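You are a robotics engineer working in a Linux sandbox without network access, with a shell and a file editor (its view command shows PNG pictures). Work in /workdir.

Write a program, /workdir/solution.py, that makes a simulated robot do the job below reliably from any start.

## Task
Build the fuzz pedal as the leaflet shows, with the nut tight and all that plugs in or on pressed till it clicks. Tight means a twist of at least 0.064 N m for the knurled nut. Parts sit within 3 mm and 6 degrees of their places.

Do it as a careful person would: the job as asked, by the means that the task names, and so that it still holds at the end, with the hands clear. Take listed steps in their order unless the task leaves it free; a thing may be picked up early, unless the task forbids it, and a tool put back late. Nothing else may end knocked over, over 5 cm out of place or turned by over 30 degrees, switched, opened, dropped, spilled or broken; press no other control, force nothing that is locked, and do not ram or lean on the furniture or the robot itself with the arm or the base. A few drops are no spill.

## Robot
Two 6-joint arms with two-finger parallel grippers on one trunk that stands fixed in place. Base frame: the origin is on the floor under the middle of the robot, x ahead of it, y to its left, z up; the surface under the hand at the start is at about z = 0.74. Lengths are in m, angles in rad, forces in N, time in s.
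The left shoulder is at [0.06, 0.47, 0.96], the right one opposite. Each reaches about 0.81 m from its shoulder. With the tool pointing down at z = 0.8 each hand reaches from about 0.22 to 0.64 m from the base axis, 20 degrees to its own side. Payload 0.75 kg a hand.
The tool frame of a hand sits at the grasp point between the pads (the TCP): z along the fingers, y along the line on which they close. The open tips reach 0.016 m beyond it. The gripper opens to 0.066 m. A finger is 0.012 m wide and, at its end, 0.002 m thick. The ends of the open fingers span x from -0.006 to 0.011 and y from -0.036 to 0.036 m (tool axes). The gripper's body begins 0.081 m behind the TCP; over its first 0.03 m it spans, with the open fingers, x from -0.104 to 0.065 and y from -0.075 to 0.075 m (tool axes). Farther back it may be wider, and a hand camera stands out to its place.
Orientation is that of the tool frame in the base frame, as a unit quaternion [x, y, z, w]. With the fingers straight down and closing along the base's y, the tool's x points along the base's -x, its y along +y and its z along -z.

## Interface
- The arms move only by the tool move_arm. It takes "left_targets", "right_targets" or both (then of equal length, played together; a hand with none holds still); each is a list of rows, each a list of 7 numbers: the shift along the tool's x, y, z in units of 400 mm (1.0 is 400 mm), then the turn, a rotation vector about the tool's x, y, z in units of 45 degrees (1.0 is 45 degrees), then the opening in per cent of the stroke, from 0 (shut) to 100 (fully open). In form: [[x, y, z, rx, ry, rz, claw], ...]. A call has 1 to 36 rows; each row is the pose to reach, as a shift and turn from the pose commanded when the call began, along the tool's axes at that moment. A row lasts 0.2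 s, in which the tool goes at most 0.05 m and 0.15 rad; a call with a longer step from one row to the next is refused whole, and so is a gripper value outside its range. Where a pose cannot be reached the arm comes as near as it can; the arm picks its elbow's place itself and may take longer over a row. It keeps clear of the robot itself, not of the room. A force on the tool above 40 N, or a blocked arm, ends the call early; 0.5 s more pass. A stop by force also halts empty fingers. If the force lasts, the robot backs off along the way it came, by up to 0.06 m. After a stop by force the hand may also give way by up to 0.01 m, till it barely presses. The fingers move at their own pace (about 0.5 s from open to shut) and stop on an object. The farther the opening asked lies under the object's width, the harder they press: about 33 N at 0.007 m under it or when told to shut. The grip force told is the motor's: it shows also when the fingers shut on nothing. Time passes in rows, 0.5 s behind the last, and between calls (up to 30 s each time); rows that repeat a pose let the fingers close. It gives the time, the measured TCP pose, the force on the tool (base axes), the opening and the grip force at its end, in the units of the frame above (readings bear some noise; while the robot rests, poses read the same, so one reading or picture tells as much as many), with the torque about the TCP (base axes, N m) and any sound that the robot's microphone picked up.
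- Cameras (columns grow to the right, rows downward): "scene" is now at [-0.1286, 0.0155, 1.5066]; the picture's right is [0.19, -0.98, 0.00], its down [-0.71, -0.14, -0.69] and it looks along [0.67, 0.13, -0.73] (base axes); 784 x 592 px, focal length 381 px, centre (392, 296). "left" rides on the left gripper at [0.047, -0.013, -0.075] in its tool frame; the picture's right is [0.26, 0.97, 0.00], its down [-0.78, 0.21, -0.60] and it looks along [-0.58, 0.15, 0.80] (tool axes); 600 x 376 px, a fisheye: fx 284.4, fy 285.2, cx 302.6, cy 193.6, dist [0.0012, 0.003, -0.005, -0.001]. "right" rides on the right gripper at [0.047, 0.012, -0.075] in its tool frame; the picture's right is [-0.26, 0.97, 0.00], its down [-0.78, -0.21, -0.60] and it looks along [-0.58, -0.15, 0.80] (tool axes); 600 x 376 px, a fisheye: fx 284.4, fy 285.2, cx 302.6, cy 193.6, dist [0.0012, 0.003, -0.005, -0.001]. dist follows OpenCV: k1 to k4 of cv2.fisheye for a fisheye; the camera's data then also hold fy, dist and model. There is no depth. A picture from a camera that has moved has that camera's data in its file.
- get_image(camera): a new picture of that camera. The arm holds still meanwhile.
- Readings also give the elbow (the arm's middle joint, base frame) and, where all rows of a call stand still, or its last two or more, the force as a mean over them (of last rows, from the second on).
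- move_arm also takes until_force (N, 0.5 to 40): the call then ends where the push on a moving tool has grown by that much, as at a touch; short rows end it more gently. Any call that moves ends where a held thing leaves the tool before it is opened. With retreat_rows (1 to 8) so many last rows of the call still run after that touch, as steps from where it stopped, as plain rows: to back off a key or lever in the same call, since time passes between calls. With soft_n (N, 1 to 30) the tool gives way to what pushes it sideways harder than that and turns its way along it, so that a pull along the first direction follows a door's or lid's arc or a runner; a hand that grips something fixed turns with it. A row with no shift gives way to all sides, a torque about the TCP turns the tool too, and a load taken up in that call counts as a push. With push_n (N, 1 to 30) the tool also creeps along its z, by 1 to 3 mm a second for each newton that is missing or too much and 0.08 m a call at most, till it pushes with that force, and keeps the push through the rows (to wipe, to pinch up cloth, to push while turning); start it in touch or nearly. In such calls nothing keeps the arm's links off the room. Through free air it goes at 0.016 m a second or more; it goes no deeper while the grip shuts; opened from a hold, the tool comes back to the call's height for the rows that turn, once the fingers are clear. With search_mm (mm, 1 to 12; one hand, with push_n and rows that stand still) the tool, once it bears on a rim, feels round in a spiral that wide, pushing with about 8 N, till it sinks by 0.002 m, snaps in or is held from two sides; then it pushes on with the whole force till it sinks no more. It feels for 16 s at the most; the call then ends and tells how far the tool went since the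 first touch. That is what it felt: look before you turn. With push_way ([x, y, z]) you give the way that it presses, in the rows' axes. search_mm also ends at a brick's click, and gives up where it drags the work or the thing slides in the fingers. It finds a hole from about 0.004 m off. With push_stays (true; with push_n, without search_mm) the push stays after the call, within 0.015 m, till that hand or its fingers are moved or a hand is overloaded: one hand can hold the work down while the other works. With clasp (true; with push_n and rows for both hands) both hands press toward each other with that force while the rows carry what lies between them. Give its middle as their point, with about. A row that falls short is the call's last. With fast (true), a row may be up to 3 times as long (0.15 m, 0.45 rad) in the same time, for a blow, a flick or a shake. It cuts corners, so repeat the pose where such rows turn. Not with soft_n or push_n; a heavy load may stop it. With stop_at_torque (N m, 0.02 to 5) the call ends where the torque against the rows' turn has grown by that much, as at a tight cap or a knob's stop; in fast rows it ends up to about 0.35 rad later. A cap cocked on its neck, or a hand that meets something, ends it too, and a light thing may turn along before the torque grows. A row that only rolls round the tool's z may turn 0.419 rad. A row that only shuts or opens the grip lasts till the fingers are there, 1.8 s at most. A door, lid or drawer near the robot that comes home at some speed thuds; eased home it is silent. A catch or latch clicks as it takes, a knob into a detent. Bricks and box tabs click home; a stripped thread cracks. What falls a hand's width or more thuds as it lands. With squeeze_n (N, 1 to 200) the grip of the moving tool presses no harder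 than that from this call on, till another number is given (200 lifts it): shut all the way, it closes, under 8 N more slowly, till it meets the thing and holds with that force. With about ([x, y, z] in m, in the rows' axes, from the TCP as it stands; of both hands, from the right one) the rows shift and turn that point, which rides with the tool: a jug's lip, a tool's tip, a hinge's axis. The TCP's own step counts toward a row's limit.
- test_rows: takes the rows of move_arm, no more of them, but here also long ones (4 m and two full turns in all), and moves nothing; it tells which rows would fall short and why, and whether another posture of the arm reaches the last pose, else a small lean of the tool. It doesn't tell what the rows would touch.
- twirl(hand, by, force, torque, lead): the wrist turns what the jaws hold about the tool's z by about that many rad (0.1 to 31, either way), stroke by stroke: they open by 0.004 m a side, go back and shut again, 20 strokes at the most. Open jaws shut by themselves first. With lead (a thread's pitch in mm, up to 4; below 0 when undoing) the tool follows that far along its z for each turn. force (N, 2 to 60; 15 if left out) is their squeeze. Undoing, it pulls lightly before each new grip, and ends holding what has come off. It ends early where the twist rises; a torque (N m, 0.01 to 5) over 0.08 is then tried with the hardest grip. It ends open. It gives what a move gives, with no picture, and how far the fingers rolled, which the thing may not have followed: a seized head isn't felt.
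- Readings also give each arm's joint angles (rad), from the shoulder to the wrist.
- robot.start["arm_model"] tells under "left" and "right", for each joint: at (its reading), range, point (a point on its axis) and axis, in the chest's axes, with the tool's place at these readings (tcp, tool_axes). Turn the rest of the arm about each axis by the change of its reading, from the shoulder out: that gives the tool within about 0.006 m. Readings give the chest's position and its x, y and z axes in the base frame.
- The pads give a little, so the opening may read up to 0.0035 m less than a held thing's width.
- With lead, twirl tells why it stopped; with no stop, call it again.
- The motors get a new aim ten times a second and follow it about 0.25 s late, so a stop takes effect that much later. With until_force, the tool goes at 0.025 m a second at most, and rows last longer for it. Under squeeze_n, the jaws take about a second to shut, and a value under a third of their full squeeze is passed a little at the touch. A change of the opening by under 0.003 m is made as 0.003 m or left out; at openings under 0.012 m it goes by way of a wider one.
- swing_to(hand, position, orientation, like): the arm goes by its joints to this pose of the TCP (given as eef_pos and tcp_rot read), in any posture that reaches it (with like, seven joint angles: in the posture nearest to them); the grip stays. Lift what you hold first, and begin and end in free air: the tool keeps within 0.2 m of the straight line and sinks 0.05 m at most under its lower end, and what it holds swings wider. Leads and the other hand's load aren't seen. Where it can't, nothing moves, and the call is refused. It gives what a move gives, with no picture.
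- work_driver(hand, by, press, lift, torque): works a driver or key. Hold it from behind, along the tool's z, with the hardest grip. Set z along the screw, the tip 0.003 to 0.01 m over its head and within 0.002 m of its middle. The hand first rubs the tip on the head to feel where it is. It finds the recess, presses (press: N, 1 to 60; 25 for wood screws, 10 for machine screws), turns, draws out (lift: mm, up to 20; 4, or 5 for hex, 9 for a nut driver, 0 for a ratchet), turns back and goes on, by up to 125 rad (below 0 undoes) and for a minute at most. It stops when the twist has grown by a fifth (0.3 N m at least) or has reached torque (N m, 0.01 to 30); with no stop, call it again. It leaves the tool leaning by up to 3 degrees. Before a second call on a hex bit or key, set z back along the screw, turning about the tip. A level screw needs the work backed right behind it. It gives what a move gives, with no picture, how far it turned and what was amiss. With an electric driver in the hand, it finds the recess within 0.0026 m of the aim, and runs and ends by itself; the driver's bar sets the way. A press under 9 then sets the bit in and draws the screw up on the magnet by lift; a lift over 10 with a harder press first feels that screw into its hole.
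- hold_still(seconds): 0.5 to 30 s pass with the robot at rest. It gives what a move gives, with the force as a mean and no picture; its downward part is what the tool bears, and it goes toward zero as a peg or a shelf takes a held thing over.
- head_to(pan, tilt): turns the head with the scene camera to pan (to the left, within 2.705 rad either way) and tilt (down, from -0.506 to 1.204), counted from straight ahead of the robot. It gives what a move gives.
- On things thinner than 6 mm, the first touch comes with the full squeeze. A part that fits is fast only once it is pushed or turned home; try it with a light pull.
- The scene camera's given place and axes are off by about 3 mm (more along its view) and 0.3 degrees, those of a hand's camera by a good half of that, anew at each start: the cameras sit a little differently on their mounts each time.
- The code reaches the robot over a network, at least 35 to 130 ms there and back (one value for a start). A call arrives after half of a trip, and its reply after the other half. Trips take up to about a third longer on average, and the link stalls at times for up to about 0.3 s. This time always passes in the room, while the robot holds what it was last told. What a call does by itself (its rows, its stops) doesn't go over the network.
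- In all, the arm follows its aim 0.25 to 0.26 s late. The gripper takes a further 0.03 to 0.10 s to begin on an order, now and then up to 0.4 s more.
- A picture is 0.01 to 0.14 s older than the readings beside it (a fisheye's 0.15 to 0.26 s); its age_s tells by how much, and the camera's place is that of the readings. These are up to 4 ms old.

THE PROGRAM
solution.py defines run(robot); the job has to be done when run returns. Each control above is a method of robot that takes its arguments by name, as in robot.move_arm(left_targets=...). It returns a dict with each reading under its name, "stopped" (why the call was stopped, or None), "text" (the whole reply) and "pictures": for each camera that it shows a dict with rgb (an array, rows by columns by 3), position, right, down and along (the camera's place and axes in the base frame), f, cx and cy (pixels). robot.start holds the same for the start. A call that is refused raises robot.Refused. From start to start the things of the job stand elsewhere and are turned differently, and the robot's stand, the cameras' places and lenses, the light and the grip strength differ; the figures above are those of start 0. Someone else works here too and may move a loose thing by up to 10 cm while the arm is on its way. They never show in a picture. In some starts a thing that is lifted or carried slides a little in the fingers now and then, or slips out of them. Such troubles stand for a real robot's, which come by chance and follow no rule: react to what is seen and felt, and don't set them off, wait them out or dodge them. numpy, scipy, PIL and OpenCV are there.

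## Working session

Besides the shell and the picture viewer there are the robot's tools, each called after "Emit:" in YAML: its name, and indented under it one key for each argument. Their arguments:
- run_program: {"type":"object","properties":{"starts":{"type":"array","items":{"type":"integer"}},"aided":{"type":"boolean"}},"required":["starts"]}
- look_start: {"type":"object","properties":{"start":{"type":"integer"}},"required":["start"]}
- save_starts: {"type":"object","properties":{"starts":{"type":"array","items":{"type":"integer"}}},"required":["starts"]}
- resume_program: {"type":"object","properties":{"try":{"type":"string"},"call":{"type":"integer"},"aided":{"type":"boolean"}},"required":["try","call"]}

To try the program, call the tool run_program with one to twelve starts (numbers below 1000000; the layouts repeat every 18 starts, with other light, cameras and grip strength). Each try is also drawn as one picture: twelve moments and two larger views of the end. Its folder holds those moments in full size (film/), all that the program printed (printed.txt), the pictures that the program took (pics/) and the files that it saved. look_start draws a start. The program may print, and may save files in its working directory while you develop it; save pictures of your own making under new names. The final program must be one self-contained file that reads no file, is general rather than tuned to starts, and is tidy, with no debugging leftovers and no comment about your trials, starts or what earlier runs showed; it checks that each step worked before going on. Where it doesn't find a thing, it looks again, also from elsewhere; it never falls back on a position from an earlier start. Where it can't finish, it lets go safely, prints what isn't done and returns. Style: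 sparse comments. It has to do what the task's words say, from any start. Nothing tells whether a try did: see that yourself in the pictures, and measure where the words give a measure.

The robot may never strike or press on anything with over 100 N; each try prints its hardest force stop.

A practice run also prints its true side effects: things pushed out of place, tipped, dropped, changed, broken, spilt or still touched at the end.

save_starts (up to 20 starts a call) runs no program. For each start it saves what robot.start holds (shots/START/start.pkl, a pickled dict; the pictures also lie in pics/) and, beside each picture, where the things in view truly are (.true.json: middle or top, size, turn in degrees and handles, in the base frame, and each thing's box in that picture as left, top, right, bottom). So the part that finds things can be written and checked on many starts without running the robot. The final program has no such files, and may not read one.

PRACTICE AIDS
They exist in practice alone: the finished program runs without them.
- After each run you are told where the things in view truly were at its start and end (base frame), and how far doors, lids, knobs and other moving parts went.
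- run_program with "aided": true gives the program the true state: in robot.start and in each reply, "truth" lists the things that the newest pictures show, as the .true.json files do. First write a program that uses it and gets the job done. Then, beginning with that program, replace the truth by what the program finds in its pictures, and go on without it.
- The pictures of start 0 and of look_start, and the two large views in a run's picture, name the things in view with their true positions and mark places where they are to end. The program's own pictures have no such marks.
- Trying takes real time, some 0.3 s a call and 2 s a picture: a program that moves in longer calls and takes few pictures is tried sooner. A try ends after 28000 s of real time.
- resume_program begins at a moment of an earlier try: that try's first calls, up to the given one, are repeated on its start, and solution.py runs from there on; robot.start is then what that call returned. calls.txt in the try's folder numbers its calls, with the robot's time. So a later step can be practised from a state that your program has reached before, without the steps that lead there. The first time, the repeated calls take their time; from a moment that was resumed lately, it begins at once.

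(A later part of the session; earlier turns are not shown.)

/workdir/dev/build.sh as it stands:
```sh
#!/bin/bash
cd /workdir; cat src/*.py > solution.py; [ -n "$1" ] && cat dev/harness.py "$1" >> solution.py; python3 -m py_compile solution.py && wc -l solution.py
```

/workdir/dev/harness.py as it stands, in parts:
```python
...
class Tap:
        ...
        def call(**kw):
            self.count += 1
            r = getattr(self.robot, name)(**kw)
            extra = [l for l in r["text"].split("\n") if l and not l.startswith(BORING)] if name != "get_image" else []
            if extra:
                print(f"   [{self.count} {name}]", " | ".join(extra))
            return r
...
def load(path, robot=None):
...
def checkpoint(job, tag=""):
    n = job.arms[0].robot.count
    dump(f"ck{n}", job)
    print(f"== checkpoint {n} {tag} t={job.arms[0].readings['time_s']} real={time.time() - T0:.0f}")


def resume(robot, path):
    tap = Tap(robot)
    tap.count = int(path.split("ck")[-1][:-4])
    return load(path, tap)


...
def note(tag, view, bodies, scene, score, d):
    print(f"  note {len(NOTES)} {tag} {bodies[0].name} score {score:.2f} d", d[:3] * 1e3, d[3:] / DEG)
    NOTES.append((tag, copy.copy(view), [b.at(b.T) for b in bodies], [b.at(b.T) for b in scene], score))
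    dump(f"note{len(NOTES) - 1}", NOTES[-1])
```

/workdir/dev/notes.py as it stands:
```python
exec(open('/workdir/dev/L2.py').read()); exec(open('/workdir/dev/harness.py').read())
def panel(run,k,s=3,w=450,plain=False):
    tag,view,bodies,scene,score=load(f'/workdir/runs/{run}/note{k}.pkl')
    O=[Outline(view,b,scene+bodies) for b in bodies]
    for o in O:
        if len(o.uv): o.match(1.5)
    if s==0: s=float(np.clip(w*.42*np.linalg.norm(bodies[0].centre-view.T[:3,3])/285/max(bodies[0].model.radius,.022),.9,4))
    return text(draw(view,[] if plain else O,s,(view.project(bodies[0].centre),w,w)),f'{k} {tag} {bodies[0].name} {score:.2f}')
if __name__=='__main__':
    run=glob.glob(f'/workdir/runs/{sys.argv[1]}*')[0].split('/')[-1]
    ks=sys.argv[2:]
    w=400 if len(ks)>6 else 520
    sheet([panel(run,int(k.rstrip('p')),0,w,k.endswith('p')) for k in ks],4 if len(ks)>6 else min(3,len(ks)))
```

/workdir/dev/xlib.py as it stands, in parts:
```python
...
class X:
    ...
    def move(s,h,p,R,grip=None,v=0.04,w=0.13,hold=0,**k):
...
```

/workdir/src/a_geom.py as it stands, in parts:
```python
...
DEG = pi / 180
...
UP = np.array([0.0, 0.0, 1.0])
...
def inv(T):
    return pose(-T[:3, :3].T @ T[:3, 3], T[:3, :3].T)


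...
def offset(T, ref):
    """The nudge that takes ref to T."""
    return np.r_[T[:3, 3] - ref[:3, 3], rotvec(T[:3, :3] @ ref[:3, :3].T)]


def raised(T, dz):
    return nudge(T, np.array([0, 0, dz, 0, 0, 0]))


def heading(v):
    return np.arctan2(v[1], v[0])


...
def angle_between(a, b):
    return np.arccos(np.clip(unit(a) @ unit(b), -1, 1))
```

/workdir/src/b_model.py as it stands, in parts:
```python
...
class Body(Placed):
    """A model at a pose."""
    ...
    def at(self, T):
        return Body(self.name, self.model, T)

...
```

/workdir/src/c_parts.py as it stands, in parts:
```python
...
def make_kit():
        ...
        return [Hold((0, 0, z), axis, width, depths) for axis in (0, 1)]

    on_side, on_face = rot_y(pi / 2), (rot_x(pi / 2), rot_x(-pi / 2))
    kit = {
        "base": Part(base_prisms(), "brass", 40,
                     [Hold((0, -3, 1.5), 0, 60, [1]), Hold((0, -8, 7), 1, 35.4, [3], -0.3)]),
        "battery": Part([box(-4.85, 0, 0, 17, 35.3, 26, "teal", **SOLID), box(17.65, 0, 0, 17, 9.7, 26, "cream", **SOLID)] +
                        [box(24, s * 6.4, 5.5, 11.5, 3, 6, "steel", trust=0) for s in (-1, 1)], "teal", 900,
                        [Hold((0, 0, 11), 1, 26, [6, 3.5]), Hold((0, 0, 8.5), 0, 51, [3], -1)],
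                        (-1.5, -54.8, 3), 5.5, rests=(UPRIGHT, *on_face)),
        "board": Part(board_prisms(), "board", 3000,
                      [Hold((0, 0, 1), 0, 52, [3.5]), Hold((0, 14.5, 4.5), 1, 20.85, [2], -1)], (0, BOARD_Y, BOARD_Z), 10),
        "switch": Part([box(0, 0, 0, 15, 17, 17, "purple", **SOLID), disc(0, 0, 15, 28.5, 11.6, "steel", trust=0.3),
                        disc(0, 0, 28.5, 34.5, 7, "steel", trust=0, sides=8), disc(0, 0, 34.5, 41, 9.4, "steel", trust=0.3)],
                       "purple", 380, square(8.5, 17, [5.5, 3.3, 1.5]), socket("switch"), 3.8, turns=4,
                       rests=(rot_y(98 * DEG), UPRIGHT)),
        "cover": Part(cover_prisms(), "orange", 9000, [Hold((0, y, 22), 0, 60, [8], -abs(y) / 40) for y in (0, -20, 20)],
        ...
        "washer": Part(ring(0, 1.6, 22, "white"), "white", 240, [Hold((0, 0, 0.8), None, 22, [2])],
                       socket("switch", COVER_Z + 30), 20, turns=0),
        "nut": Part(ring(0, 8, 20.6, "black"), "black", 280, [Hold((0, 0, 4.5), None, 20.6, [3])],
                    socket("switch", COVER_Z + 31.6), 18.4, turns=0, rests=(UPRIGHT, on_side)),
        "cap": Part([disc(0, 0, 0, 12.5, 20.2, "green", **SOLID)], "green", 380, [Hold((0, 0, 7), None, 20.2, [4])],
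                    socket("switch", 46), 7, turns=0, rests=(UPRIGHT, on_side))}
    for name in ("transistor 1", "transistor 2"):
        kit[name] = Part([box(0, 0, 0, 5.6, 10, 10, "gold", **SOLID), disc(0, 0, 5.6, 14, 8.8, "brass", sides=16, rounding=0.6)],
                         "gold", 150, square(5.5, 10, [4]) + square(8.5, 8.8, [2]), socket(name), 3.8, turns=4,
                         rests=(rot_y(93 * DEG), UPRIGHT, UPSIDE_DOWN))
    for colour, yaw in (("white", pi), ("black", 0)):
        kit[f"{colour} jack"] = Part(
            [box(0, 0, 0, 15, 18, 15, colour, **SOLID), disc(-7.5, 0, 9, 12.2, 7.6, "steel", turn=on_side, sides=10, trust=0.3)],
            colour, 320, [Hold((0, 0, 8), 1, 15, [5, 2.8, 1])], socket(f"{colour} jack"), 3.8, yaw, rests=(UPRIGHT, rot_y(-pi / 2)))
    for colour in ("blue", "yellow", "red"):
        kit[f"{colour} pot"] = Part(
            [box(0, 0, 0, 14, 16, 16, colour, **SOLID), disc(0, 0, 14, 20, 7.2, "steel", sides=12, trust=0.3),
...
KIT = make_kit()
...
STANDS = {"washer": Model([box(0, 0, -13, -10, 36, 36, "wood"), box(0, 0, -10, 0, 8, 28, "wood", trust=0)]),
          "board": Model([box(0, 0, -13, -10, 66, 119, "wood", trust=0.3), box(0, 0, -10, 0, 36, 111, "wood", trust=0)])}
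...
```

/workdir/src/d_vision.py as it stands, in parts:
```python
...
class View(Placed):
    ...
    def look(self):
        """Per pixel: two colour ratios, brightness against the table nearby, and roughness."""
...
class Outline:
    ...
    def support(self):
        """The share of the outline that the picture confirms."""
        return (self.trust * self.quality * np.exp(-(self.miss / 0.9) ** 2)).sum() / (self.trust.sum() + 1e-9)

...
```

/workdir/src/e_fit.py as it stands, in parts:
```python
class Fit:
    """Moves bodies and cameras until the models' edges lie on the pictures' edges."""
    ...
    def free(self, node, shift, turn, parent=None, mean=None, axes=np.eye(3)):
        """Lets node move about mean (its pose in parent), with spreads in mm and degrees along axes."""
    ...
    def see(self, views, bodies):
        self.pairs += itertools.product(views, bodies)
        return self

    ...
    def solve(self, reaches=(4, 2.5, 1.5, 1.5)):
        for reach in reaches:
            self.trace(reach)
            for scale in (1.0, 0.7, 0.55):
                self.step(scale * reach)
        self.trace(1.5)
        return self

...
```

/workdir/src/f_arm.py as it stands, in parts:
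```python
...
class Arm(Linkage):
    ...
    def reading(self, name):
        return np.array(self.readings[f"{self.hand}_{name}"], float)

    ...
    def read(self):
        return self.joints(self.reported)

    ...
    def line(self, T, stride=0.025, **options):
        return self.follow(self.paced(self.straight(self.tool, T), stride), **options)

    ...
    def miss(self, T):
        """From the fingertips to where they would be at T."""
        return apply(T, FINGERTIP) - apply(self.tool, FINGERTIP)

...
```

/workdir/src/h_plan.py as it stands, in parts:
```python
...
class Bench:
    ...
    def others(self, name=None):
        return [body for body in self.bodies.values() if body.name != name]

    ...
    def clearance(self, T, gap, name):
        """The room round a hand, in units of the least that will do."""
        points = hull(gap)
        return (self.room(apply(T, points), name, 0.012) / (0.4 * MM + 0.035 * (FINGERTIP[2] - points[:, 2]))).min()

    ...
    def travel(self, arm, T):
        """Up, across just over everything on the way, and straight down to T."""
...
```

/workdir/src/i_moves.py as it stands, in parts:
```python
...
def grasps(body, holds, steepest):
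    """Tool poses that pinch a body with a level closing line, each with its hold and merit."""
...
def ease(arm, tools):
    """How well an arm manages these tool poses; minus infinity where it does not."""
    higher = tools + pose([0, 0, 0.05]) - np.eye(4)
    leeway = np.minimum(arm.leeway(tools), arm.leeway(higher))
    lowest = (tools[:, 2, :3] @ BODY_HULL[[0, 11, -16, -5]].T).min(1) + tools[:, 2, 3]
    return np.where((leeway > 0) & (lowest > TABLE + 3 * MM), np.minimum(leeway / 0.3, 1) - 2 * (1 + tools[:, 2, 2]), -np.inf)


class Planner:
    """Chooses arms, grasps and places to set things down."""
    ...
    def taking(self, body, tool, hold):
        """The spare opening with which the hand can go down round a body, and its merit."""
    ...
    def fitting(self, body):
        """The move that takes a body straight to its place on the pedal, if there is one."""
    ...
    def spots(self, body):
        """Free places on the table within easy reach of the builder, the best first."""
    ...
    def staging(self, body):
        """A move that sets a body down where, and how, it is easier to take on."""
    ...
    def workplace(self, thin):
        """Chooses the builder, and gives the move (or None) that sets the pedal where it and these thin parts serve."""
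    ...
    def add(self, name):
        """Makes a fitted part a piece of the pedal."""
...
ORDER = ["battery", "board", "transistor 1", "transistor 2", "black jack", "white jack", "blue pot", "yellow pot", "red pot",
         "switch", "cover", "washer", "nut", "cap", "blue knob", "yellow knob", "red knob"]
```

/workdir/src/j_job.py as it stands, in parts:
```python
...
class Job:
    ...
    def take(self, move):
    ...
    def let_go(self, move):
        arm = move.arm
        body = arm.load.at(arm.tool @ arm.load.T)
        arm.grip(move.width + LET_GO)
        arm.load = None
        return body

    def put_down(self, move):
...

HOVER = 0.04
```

View /workdir/pics/m.png

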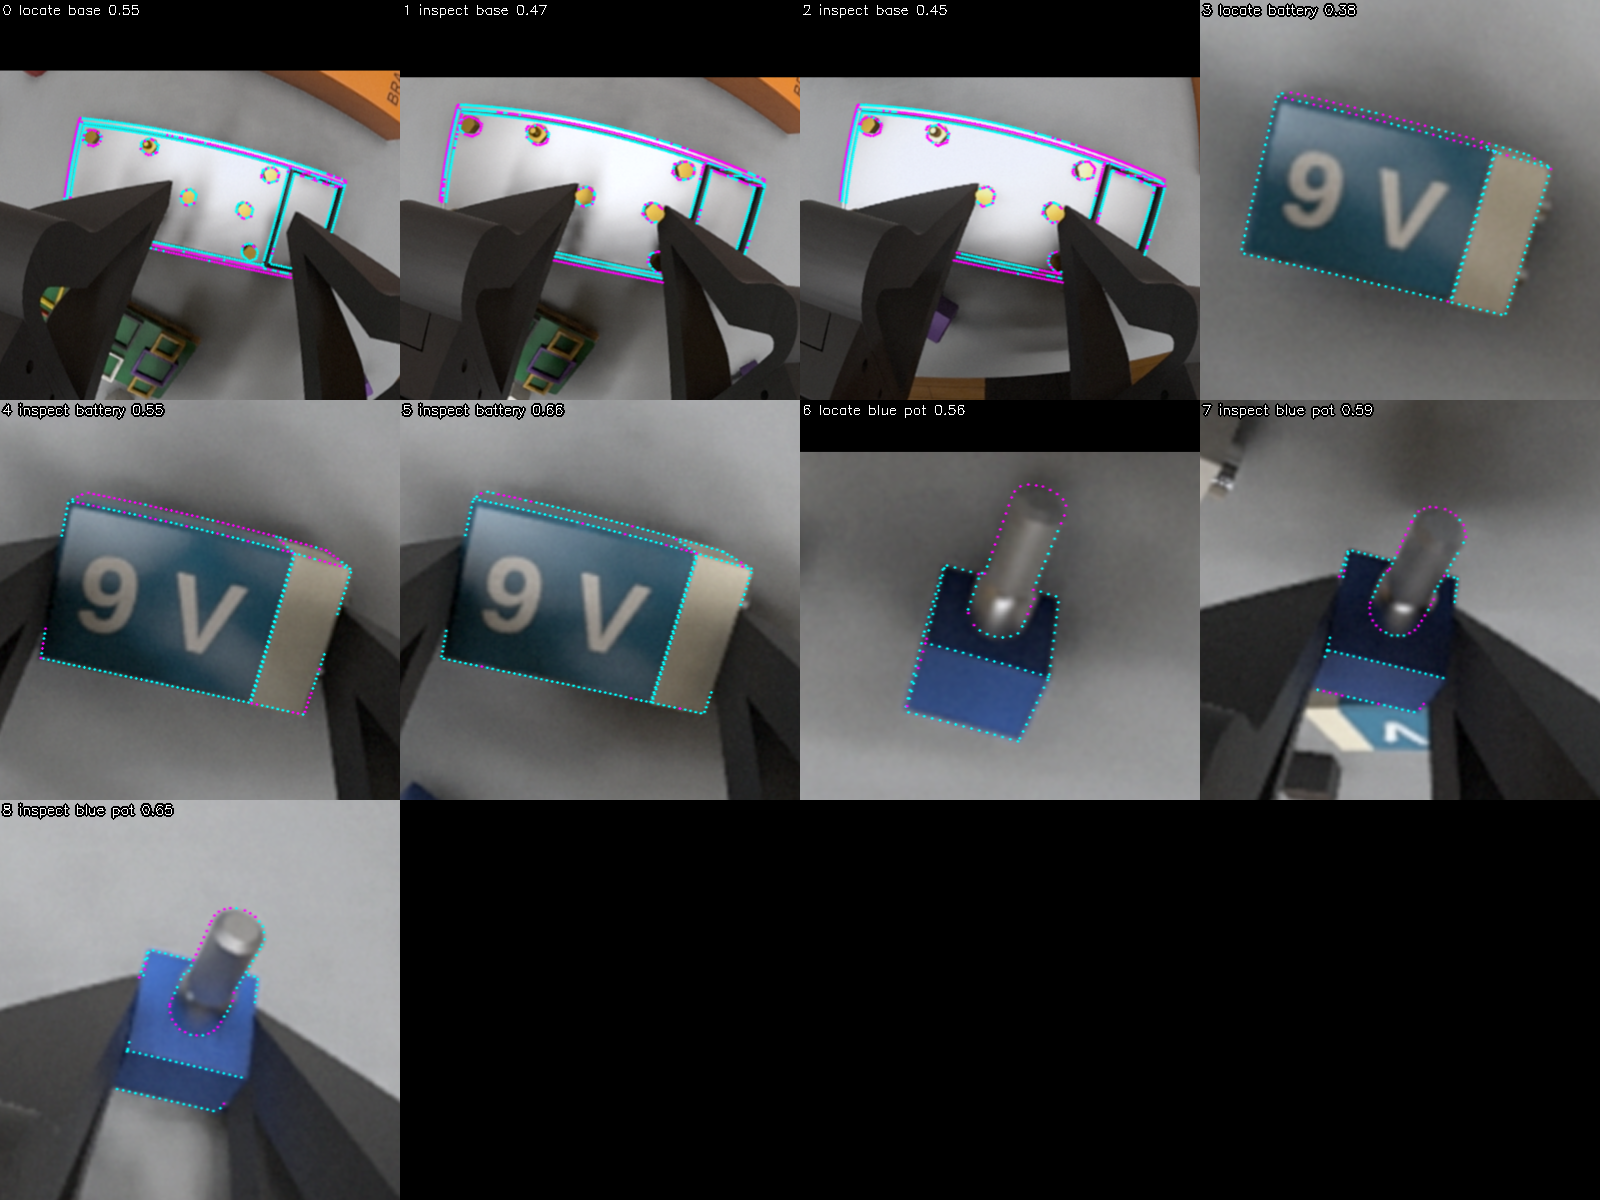

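```bash
cd /workdir; export OMP_NUM_THREADS=1; sed -i 's/Hold((0, 0, 8.5), 0, 51, \[3\], -1)/Hold((1.5, 0, 8.5), 0, 48, [3], -1)/' src/c_parts.py
cat > dev/dbg1.py <<'E'
exec(open('/workdir/dev/L2.py').read()); exec(open('/workdir/dev/harness.py').read())
job=load('/workdir/runs/010_start0/ck59.pkl'); B=job.bench
for b in B.bodies.values(): b.traced=None
for name, model in STANDS.items(): B.bodies[f"{name} stand"] = Body(f"{name} stand", model, B.bodies[name].T)
P=Planner(B,job.arms)
for n,b in B.bodies.items(): print(n,b.centre*1e3,b.T[:3,2])
m=P.workplace(list(STANDS)); B.bodies['base'].T=m.goal
for k in ('transistor 1','transistor 2'):
    b=B.bodies[k]; print(k,len(P.spots(b)))
    op=grasps(b,KIT[k].holds,pi)
    for tool,hold,mer in op:
        e=[float(ease(a,tool[None])[0]) for a in job.arms]
        if max(e)>-9: print(hold.width, round(angle_between(-tool[:3,2],b.T[:3,2])/DEG), tool[:3,0], np.array(e), P.taking(b,tool,hold), B.clearance(tool,hold.width+.005,k))
E
python3 dev/dbg1.py
```

```text
cover [ 431.1  -101.25  754.33] [-0.  0.  1.]
board [467.18  99.3  755.02] [-0.   -0.01  1.  ]
base [440.97   5.9  753.18] [-0.  0.  1.]
battery [597.75 281.24 747.27] [-0.01  0.01  1.  ]
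switch [287.48  91.96 746.69] [ 0.53  0.84 -0.15]
cap [ 304.6  -199.08  745.73] [-0.02 -0.    1.  ]
red knob [567.13 -35.25 746.61] [-0.01  0.    1.  ]
red pot [490.49 296.28 747.01] [-0.98  0.21 -0.  ]
blue knob [ 377.38 -186.47  747.62] [-0.    0.01  1.  ]
blue pot [442.57 201.26 747.27] [-0.99  0.14 -0.  ]
yellow knob [ 385.59 -247.49  747.63] [0.01 0.02 1.  ]
yellow pot [601.11  10.93 746.9 ] [ 0.22 -0.98 -0.01]
transistor 1 [553.79 136.87 744.02] [ 0.27 -0.96 -0.05]
transistor 2 [325.52 175.12 744.24] [ 0.83  0.55 -0.06]
white jack [444.11 161.35 747.02] [-0.01  0.01  1.  ]
washer [ 564.05 -159.31  753.56] [ 0.01 -0.    1.  ]
black jack [608.49 183.98 746.63] [-0.01  0.01  1.  ]
nut [ 435.29 -191.29  743.86] [ 0. -0.  1.]
washer stand [ 564.   -159.3   746.24] [ 0.01 -0.    1.  ]
board stand [467.2   99.36 745.62] [-0.   -0.01  1.  ]
workplace left [0.34 0.05] 75.0 gap 0.020221213980868014 [0.55 0.64] 1
transistor 1 20
0.01 135 [ 0.2  -0.72  0.67] [0.42 -inf] (0, -inf) -1.142190896223801
0.01 128 [ 0.22 -0.79  0.57] [0.58 -inf] (0, -inf) 0.2586165229917503
0.01 121 [ 0.24 -0.85  0.47] [0.66 -inf] (0, -inf) 0.2456034514258798
0.01 114 [ 0.25 -0.9   0.36] [0.66 -inf] (0, -inf) 0.23171553993062144
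0.01 107 [ 0.26 -0.93  0.24] [0.56 -inf] (0, -inf) 0.21715982527786837
0.01 100 [ 0.27 -0.96  0.12] [0.36 -inf] (0, -inf) 0.20215329964823336
0.01 100 [-0.27  0.96 -0.12] [0.28 -inf] (0, -inf) 0.2021532996479558
0.01 107 [-0.26  0.93 -0.24] [0.51 -inf] (0, -inf) 0.21715982527814592
0.01 114 [-0.25  0.9  -0.36] [0.62 -inf] (0, -inf) 0.23171553993062144
0.01 121 [-0.24  0.85 -0.47] [0.64 -inf] (0, -inf) 0.2456034514258798
0.01 128 [-0.22  0.79 -0.57] [0.57 -inf] (0, -inf) 0.2586165229917503
0.01 135 [-0.2   0.72 -0.67] [0.43 -inf] (0, -inf) 0.2705607597036641
0.01 142 [-0.18  0.63 -0.75] [0.21 -inf] (0, -inf) 0.28125810050294575
0.0088 135 [ 0.2  -0.72  0.67] [0.43 -inf] (0, -inf) -1.4594934893801823
0.0088 128 [ 0.22 -0.79  0.57] [0.58 -inf] (0, -inf) 2.082342294298697
0.0088 121 [ 0.24 -0.85  0.47] [0.66 -inf] (0, -inf) 2.4660912453760786
0.0088 114 [ 0.25 -0.9   0.36] [0.65 -inf] (0, -inf) 2.4660912453760786
0.0088 107 [ 0.26 -0.93  0.24] [0.55 -inf] (0, -inf) 2.4660912453760786
0.0088 100 [ 0.27 -0.96  0.12] [0.34 -inf] (0, -inf) 2.4660912453760786
0.0088 100 [-0.27  0.96 -0.12] [0.26 -inf] (0, -inf) 2.4660912453760786
0.0088 107 [-0.26  0.93 -0.24] [ 0.5 -inf] (0, -inf) 2.4660912453760786
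0.0088 114 [-0.25  0.9  -0.36] [0.62 -inf] (0, -inf) 2.4660912453760786
0.0088 121 [-0.24  0.85 -0.47] [0.64 -inf] (0, -inf) 2.4660912453760786
0.0088 128 [-0.22  0.79 -0.57] [0.58 -inf] (0, -inf) 2.4660912453760786
0.0088 135 [-0.2   0.72 -0.67] [0.44 -inf] (0, -inf) 2.4660912453760786
0.0088 142 [-0.18  0.63 -0.75] [0.22 -inf] (0, -inf) 1.9456468059476024
transistor 2 21
0.01 136 [0.62 0.41 0.67] [0.49 -inf] (0, -inf) -0.26621007679772396
0.01 129 [0.69 0.45 0.57] [0.64 -inf] (0, -inf) 0.8270098510823609
0.01 122 [0.74 0.48 0.47] [0.77 -inf] (0, -inf) 0.8139967996007025
0.01 115 [0.78 0.51 0.36] [0.87 -inf] (0, -inf) 0.8001089095399649
0.01 108 [0.81 0.53 0.24] [0.94 -inf] (0, -inf) 0.7855532173528523
0.01 101 [0.83 0.54 0.12] [0.99 -inf] (0, -inf) 0.770546714884135
0.01 94 [0.84 0.55 0.  ] [  1. -inf] (0, -inf) 0.7553131145213166
0.01 87 [ 0.83  0.54 -0.12] [0.99 -inf] (0, -inf) 0.7705467148844125
0.01 80 [ 0.81  0.53 -0.24] [0.94 -inf] (0, -inf) 0.7855532173528523
0.01 73 [ 0.78  0.51 -0.36] [0.87 -inf] (0, -inf) 0.8001089095399649
0.01 66 [ 0.74  0.48 -0.47] [0.77 -inf] (0, -inf) 0.8139967996007025
0.01 59 [ 0.68  0.45 -0.57] [0.64 -inf] (0, -inf) 0.8270098510820834
0.01 52 [ 0.62  0.41 -0.67] [0.49 -inf] (0, -inf) 0.8389540693590214
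0.01 45 [ 0.55  0.36 -0.75] [0.31 -inf] (0, -inf) -2.52918515618273
0.01 52 [-0.62 -0.41  0.67] [0.49 -inf] (0, -inf) -7.778557729881824
0.01 59 [-0.68 -0.45  0.57] [0.64 -inf] (0, -inf) -3.213775528387624
0.01 66 [-0.74 -0.48  0.47] [0.77 -inf] (0, -inf) 0.8139967996007025
0.01 73 [-0.78 -0.51  0.36] [0.87 -inf] (0, -inf) 0.8001089095399649
0.01 80 [-0.81 -0.53  0.24] [0.94 -inf] (0, -inf) 0.7855532173528523
0.01 87 [-0.83 -0.54  0.12] [0.99 -inf] (0, -inf) 0.770546714884135
0.01 94 [-0.84 -0.55  0.  ] [  1. -inf] (0, -inf) 0.7553131145213166
0.01 101 [-0.83 -0.54 -0.12] [0.99 -inf] (0, -inf) 0.7705467148844125
0.01 108 [-0.81 -0.53 -0.24] [0.94 -inf] (0, -inf) 0.7855532173528523
0.01 115 [-0.78 -0.51 -0.36] [0.87 -inf] (0, -inf) 0.8001089095399649
0.01 122 [-0.74 -0.48 -0.47] [0.77 -inf] (0, -inf) 0.8139967996007025
0.01 129 [-0.69 -0.45 -0.57] [0.64 -inf] (0, -inf) 0.8270098510820834
0.01 136 [-0.62 -0.41 -0.67] [0.49 -inf] (0, -inf) -0.5254239516473117
0.01 143 [-0.55 -0.36 -0.75] [0.31 -inf] (0, -inf) 0.8496513936481764
0.0088 136 [0.62 0.41 0.67] [0.49 -inf] (0, -inf) 0.6332422139630431
0.0088 129 [0.69 0.45 0.57] [0.64 -inf] (0, -inf) -0.7969428239066494
0.0088 122 [0.74 0.48 0.47] [0.77 -inf] (0, -inf) 2.4660912453760786
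0.0088 115 [0.78 0.51 0.36] [0.87 -inf] (0, -inf) 2.4660912453760786
0.0088 108 [0.81 0.53 0.24] [0.94 -inf] (0, -inf) 2.390448043508042
0.0088 101 [0.83 0.54 0.12] [0.99 -inf] (0, -inf) 2.4660912453760786
0.0088 94 [0.84 0.55 0.  ] [  1. -inf] (0, -inf) 2.4660912453760786
0.0088 87 [ 0.83  0.54 -0.12] [0.99 -inf] (0, -inf) 2.4660912453760786
0.0088 80 [ 0.81  0.53 -0.24] [0.94 -inf] (0, -inf) 2.4660912453760786
0.0088 73 [ 0.78  0.51 -0.36] [0.87 -inf] (0, -inf) 2.4660912453760786
0.0088 66 [ 0.74  0.48 -0.47] [0.77 -inf] (0, -inf) 2.4660912453760786
0.0088 59 [ 0.68  0.45 -0.57] [0.64 -inf] (0, -inf) 2.4660912453760786
0.0088 52 [ 0.62  0.41 -0.67] [0.49 -inf] (0.012, np.float64(0.3584527883567428)) 1.4338111534269713
0.0088 45 [ 0.55  0.36 -0.75] [0.31 -inf] (0, -inf) -2.1798528228856666
0.0088 52 [-0.62 -0.41  0.67] [0.49 -inf] (0, -inf) -7.417027183516338
0.0088 59 [-0.68 -0.45  0.57] [0.64 -inf] (0, -inf) -2.8424754308419287
0.0088 66 [-0.74 -0.48  0.47] [0.77 -inf] (0, -inf) 1.6962710912445955
0.0088 73 [-0.78 -0.51  0.36] [0.87 -inf] (0, -inf) 2.4660912453760786
0.0088 80 [-0.81 -0.53  0.24] [0.94 -inf] (0, -inf) 2.4660912453760786
0.0088 87 [-0.83 -0.54  0.12] [0.99 -inf] (0, -inf) 2.4660912453760786
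0.0088 94 [-0.84 -0.55  0.  ] [  1. -inf] (0, -inf) 2.4660912453760786
0.0088 101 [-0.83 -0.54 -0.12] [0.99 -inf] (0, -inf) 2.4660912453760786
0.0088 108 [-0.81 -0.53 -0.24] [0.94 -inf] (0, -inf) 2.1502570078643553
0.0088 115 [-0.78 -0.51 -0.36] [0.87 -inf] (0, -inf) 2.4660912453760786
0.0088 122 [-0.74 -0.48 -0.47] [0.77 -inf] (0, -inf) 2.4660912453760786
0.0088 129 [-0.69 -0.45 -0.57] [0.64 -inf] (0, -inf) -1.0571627782406345
0.0088 136 [-0.62 -0.41 -0.67] [0.49 -inf] (0, -inf) 0.3740283391134554
0.0088 143 [-0.55 -0.36 -0.75] [0.31 -inf] (0, -inf) 1.6212269085286968
```

```bash
cd /workdir; export OMP_NUM_THREADS=1; sed -i 's/square(5.5, 10, \[4\])/square(5.5, 10, [4, 3])/' src/c_parts.py
python3 - <<'E'
s=open('src/j_job.py').read()
s=s.replace('''

HOVER = 0.04''','''
    def sight(self, arm, place):
        """Fits the pedal and the load in one view; gives the load's goal."""
        view, pedal = arm.look(), self.bench.bodies["base"]
        tool = view.T @ inv(arm.mount)
        load, scene = arm.load.at(tool @ arm.load.T), self.bench.others("base")
        before = pedal.T
        fit = Fit(scene).see([view], [pedal, load]).free(pedal, [3, 3, 1], [0.5, 0.5, 2])
        fit.free(load, [1.5, 0.3, 0.7], [1, 3, 2], axes=tool[:3, :3]).solve((6, 4, 2.5, 1.5))
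        note("sight", view, [load, pedal], scene, fit.support(load), offset(inv(tool) @ load.T, arm.load.T))
        print("     pedal", round(fit.support(pedal), 2), offset(pedal.T, before) * np.repeat([1e3, 1 / DEG], 3),
              "load on pedal", offset(inv(pedal.T) @ load.T, place) * np.repeat([1e3, 1 / DEG], 3))
        arm.load.T = inv(tool) @ load.T
        return pedal.T @ place @ inv(arm.load.T)

    def approach(self, move):
        arm, part = move.arm, KIT[move.body.name]
        place = move.place
        self.bench.travel(arm, raised(self.bench.bodies["base"].T @ place @ inv(arm.load.T), part.entry + 0.016))
        T = self.sight(arm, place)
        arm.line(raised(T, part.entry + 0.007), stride=0.005)
        T = self.sight(arm, place)
        arm.line(raised(T, part.entry + 0.002), stride=0.0015)
        T = self.sight(arm, place)
        return T


HOVER = 0.04''')
open('src/j_job.py','w').write(s)
E
cat > dev/x5.py <<'E'
def fit_in(job,name,push=15):
    P,B=job.planner,job.bench
    for i in range(4):
        m=P.fitting(B.bodies[name])
        if m: break
        m=P.staging(B.bodies[name]); job.take(m); job.put_down(m)
    m.place=inv(B.bodies['base'].T)@m.goal
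    job.take(m); arm=m.arm
    T=job.approach(m)
    job.move=m
    checkpoint(job,'over '+name)
    down=(inv(arm.tool)[:3,:3]@-UP).tolist()
    print('before',arm.miss(T)*1e3,arm.reading('ft_force'))
    r=arm.call('move_arm',**{arm.hand+'_targets':[[0,0,0,0,0,0,0]]*10},push_n=push,search_mm=3,push_way=down)
    print('after',arm.miss(T)*1e3,arm.reading('ft_force'),arm.gap,r['time_s'])
    arm.aim,arm.aim_known=arm.read,False
    job.sight(arm,m.place)
    job.let_go(m); arm.line(raised(arm.tool,.03),learn=False)
    P.add(name)
def run(robot):
    job=resume(robot,'/workdir/runs/010_start0/ck59.pkl'); B=job.bench
    for b in B.bodies.values(): b.traced=None
    for name, model in STANDS.items(): B.bodies[f"{name} stand"] = Body(f"{name} stand", model, B.bodies[name].T)
    P=job.planner=Planner(B,job.arms)
    m=P.workplace(list(STANDS))
    job.take(m); job.put_down(m)
    for n in ORDER[:3]: fit_in(job,n)
    checkpoint(job)
E
dev/build.sh dev/x5.py
```

```text
1652 solution.py
```

Emit:
resume_program:
  try: "010_start0"
  call: 59

```text
start 0: the program crashed; ended at 159 s after 33 calls; force stops 0; side effects: none; picture: runs/014_start0/film.png
truly, at the start (base frame, m): pedal base middle [0.441, 0.007, 0.75], turned -79.0 degrees; pedal cover middle [0.431, -0.1, 0.755], turned -86.0 degrees; switch washer middle [0.564, -0.158, 0.754], turned -86.0 degrees; circuit board middle [0.467, 0.1, 0.756], turned -98.0 degrees; pedal battery middle [0.597, 0.282, 0.748], turned -66.0 degrees; transistor middle [0.553, 0.138, 0.745], turned -74.0 degrees; transistor middle [0.325, 0.175, 0.745], turned 33.0 degrees; white jack socket middle [0.444, 0.162, 0.747], turned -116.0 degrees; black jack socket middle [0.609, 0.182, 0.747], turned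 -76.0 degrees; red potentiometer middle [0.49, 0.297, 0.748], turned 168.0 degrees; yellow potentiometer middle [0.601, 0.013, 0.748], turned -77.0 degrees; blue potentiometer middle [0.442, 0.202, 0.748], turned 172.0 degrees; foot switch middle [0.288, 0.092, 0.748], turned 58.0 degrees; knurled nut middle [0.436, -0.19, 0.744], turned -104.0 degrees; red knob middle [0.567, -0.034, 0.748], turned 116.0 degrees; yellow knob middle [0.386, -0.247, 0.748], turned 43.0 degrees
truly, at the end (base frame, m): pedal base middle [0.341, 0.044, 0.75], turned -16.0 degrees; pedal cover middle [0.431, -0.1, 0.755], turned -86.0 degrees; switch washer middle [0.564, -0.158, 0.754], turned -86.0 degrees; circuit board middle [0.467, 0.1, 0.756], turned -98.0 degrees; pedal battery middle [0.525, 0.209, 0.748], turned -72.0 degrees; transistor middle [0.553, 0.138, 0.745], turned -74.0 degrees; transistor middle [0.325, 0.175, 0.745], turned 33.0 degrees; white jack socket middle [0.444, 0.162, 0.747], turned -116.0 degrees; black jack socket middle [0.609, 0.182, 0.747], turned -76.0 degrees; red potentiometer middle [0.49, 0.297, 0.748], turned 168.0 degrees; yellow potentiometer middle [0.601, 0.013, 0.748], turned -77.0 degrees; blue potentiometer middle [0.442, 0.202, 0.748], turned 172.0 degrees; foot switch middle [0.288, 0.092, 0.748], turned 58.0 degrees; knurled nut middle [0.436, -0.19, 0.744], turned -104.0 degrees; red knob middle [0.567, -0.034, 0.748], turned 116.0 degrees; yellow knob middle [0.386, -0.247, 0.748], turned 43.0 degrees
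workplace left [0.34 0.05] 75.0 gap 0.020221213980868014 [0.55 0.64] 1
  note 0 locate base score 0.55 d [-1.43  0.08  0.59] [0.3  0.57 0.01]
take base miss [-0.71 -0.57 -1.17]
gap 0.035 0.0354 33.1 miss [-0.94 -0.03 -1.28]
  note 1 inspect base score 0.47 d [0.77 0.01 0.13] [-0.55 -0.63 -0.24]
  note 2 inspect base score 0.46 d [-0.   -0.07 -0.06] [ 0.02  0.33 -0.  ]
put [-1.04  2.33 -4.44] [-5.4  7.9  8.2]
  note 3 locate battery score 0.35 d [-0.21 -0.49 -0.3 ] [-0.62  1.58 -0.47]
take battery miss [ 0.45 -1.03  0.31]
gap 0.0471 0.048 32.7 miss [ 0.33 -1.98  0.88]
  note 4 inspect battery score 0.64 d [0.82 0.26 0.94] [ 0.07  0.54 -0.26]
  note 5 inspect battery score 0.63 d [-0.48  0.74  1.56] [-1.08  3.42 -0.6 ]
put [-1.54 -0.66  1.25] [-4.8  2.2  1.2]
  note 6 locate battery score 0.36 d [-1.94  6.25 -0.37] [-0.4   0.01 -0.89]
take battery miss [-0.78 -0.26 -0.25]
gap 0.0248 0.026000000000000002 32.8 miss [-0.03 -0.54  0.56]
   [92 move_arm] stopped in row 3 (left hand): the held thing left the tool; the commanded pose is now the measured one
Traceback (most recent call last):
  File "solution.py", line 1651, in run
    for n in ORDER[:3]: fit_in(job,n)
                        ~~~~~~^^^^^^^
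  File "solution.py", line 1632, in fit_in
    job.take(m); arm=m.arm
    ~~~~~~~~^^^
  File "solution.py", line 1486, in take
    arm.line(raised(arm.tool, 0.02))
    ~~~~~~~~^^^^^^^^^^^^^^^^^^^^^^^^
  File "solution.py", line 832, in line
    return self.follow(self.paced(self.straight(self.tool, T), stride), **options)
           ~~~~~~~~~~~^^^^^^^^^^^^^^^^^^^^^^^^^^^^^^^^^^^^^^^^^^^^^^^^^^^^^^^^^^^^
  File "solution.py", line 825, in follow
    text = self.send(aims + aims[-1:] * rest)
  File "solution.py", line 803, in send
    raise Trouble(reply["stopped"] or "a pose was out of reach")
<run_path>.Trouble: stopped in row 3 (left hand): the held thing left the tool; the commanded pose is now the measured one
```

```bash
cd /workdir; export OMP_NUM_THREADS=1; python3 dev/notes.py 014 2 4 5 6; tail -22 runs/014_start0/calls.txt | cut -c1-220
```

```text
71 125.4 s move_arm
72 127.8 s move_arm
73 129.0 s move_arm
74 132.7 s move_arm
75 132.8 s get_image
76 134.0 s move_arm
77 135.1 s move_arm
78 136.3 s move_arm
79 137.4 s move_arm
80 137.5 s get_image
81 139.5 s move_arm
82 139.5 s get_image
83 140.9 s move_arm
84 142.3 s move_arm
85 143.4 s move_arm
86 148.4 s move_arm
87 153.4 s move_arm
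88 153.4 s get_image
89 154.6 s move_arm
90 155.8 s move_arm
91 156.9 s move_arm
92 158.8 s move_arm
```

View /workdir/pics/m.png

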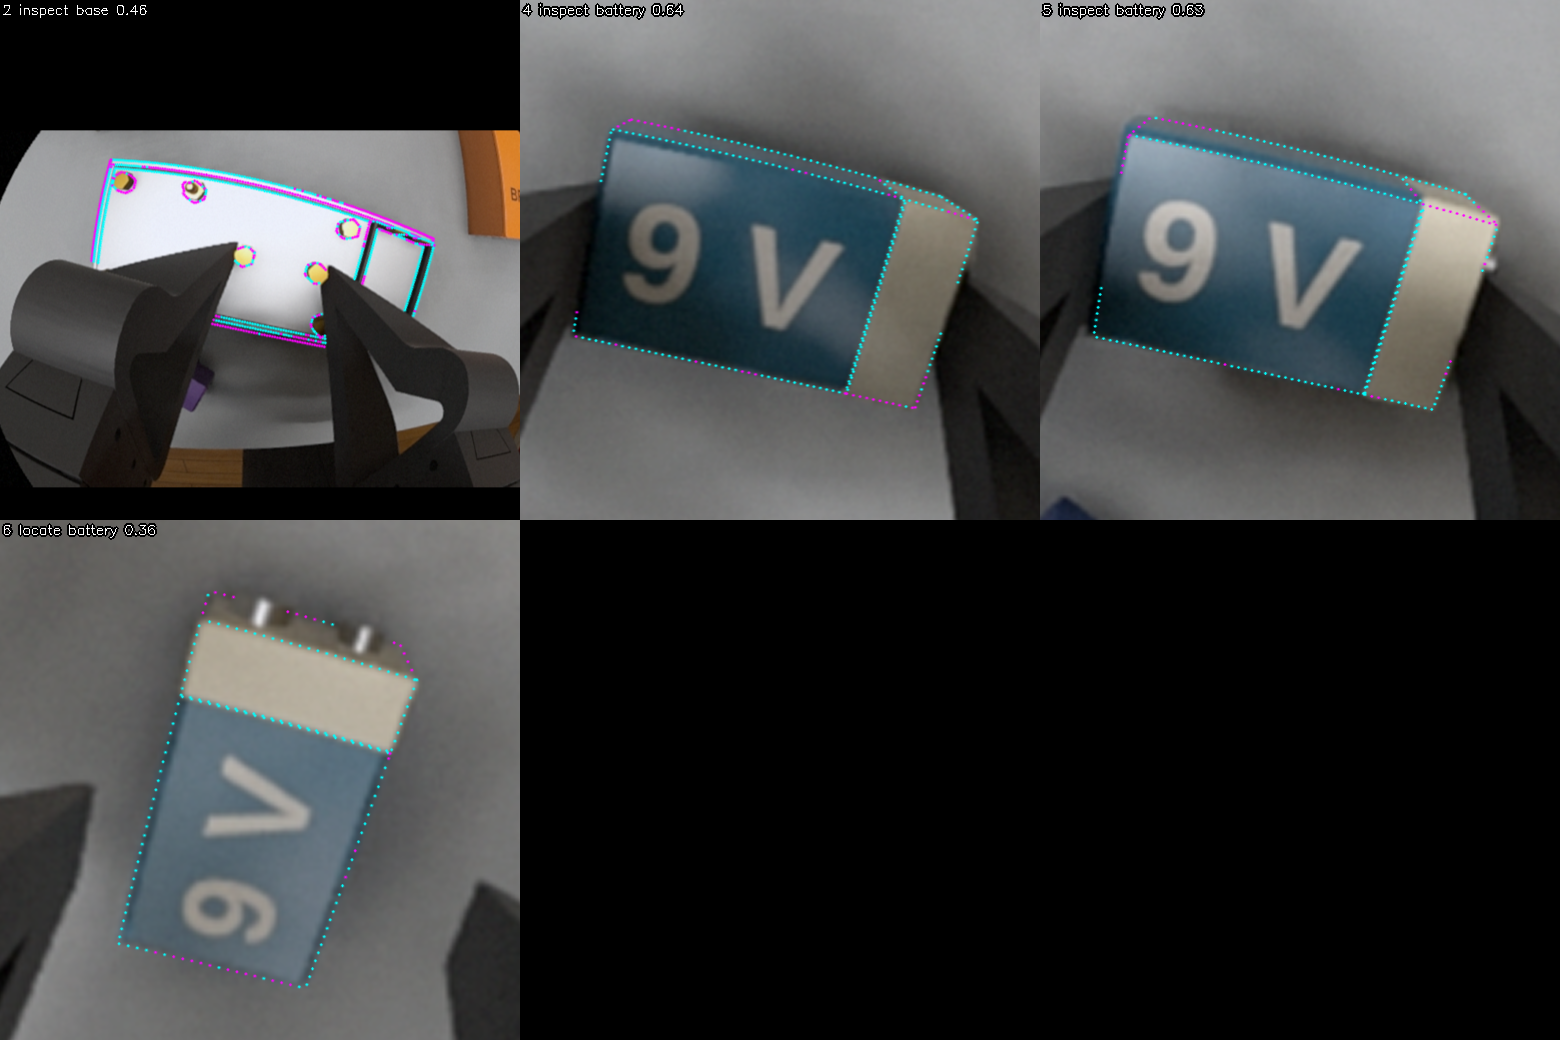

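View /workdir/runs/014_start0/film.png

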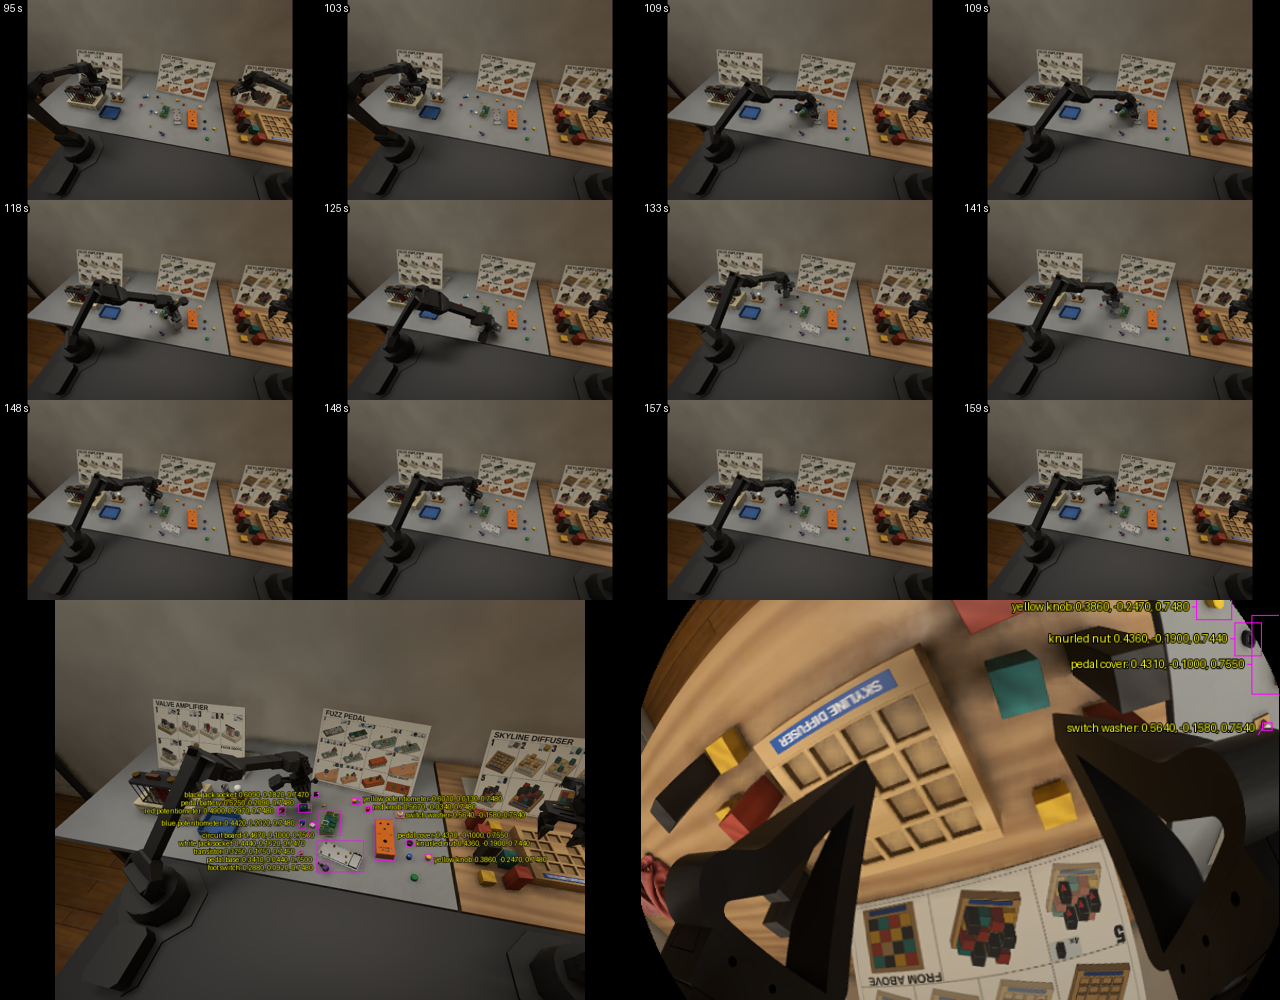

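```bash
cd /workdir; export OMP_NUM_THREADS=1; cat > dev/dbg2.py <<'E'
exec(open('/workdir/dev/L2.py').read()); exec(open('/workdir/dev/harness.py').read())
run=sys.argv[1]
for k in sys.argv[2:]:
    tag,view,bodies,scene,score=load(f'/workdir/runs/{run}/note{k}.pkl')
    tool=view.T@inv(view.arm.mount)
    print(k,tag,bodies[0].name,'centre',bodies[0].centre*1e3,'yaw',heading(bodies[0].T[:3,0])/DEG,'z',bodies[0].T[:3,2]/DEG,'tool',tool[:3,3]*1e3,tool[:3,0],tool[:3,2],'q',view.read,'in hand',(inv(tool)@bodies[0].T)[:3,3]*1e3)
print(view.arm.offsets*1e3,view.arm.droop*1e3)
E
python3 dev/dbg2.py 014_start0 0 1 2 3 4 5 6
```

```text
0 locate base centre [439.65   5.93 753.77] yaw -79.55886176395978 z [ 0.54 -0.12 57.29] tool [428.85  10.41 796.91] [ 0.17 -0.92  0.35] [ 0.06 -0.35 -0.94] q [0.82 0.83 1.2  0.3  0.84 2.42] in hand [-12.82 -10.26  51.86]
1 inspect base centre [439.63   8.61 767.63] yaw -79.96339656062297 z [ 1.71 -1.42 57.25] tool [430.26  16.05 779.21] [ 0.17 -0.93  0.34] [ 0.05 -0.33 -0.94] q [0.81 0.86 1.2  0.3  0.83 2.39] in hand [ 0.9  -7.99 23.12]
2 inspect base centre [340.13  44.35 766.1 ] yaw -14.81150775731543 z [-0.48  0.66 57.29] tool [329.08  38.82 777.17] [ 0.9  -0.24  0.37] [ 0.36 -0.09 -0.93] q [ 1.11  0.67  1.62 -0.45  0.68 -1.93] in hand [ 0.9  -8.07 23.06]
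3 locate battery centre [597.76 280.84 746.97] yaw -66.17214553656642 z [ 0.76  1.28 57.28] tool [590.53 279.81 799.44] [0.89 0.4  0.24] [ 0.22  0.08 -0.97] q [ 0.39  0.81  1.2  -0.18  0.98 -2.22] in hand [-7.79 -0.29 60.87]
4 inspect battery centre [595.14 283.71 765.23] yaw -65.72992258304555 z [ 0.93  0.86 57.28] tool [588.95 281.35 778.91] [0.89 0.4  0.2 ] [ 0.19  0.08 -0.98] q [ 0.38  0.86  1.18 -0.15  0.98 -2.25] in hand [ 1.77 -1.24 23.02]
5 inspect battery centre [520.3  203.9  759.53] yaw -65.41574809434094 z [-4.43  0.34 57.12] tool [514.01 202.27 774.6 ] [0.89 0.4  0.23] [ 0.22  0.08 -0.97] q [ 0.59  0.77  1.39 -0.23  0.88 -1.97] in hand [ 1.29 -0.51 24.58]
6 locate battery centre [524.36 206.64 748.14] yaw -66.57255734053648 z [ 0.01  0.4  57.29] tool [524.59 204.88 802.02] [ 0.41 -0.91 -0.  ] [-0. -0. -1.] q [0.51 0.83 1.15 0.03 1.19 2.51] in hand [-3.08 -0.74 62.39]
[ 11.64  -4.67  11.48 -26.45 -25.96   9.91] [  0.59 -23.61 -10.15  -2.94   1.62  -0.08]
```

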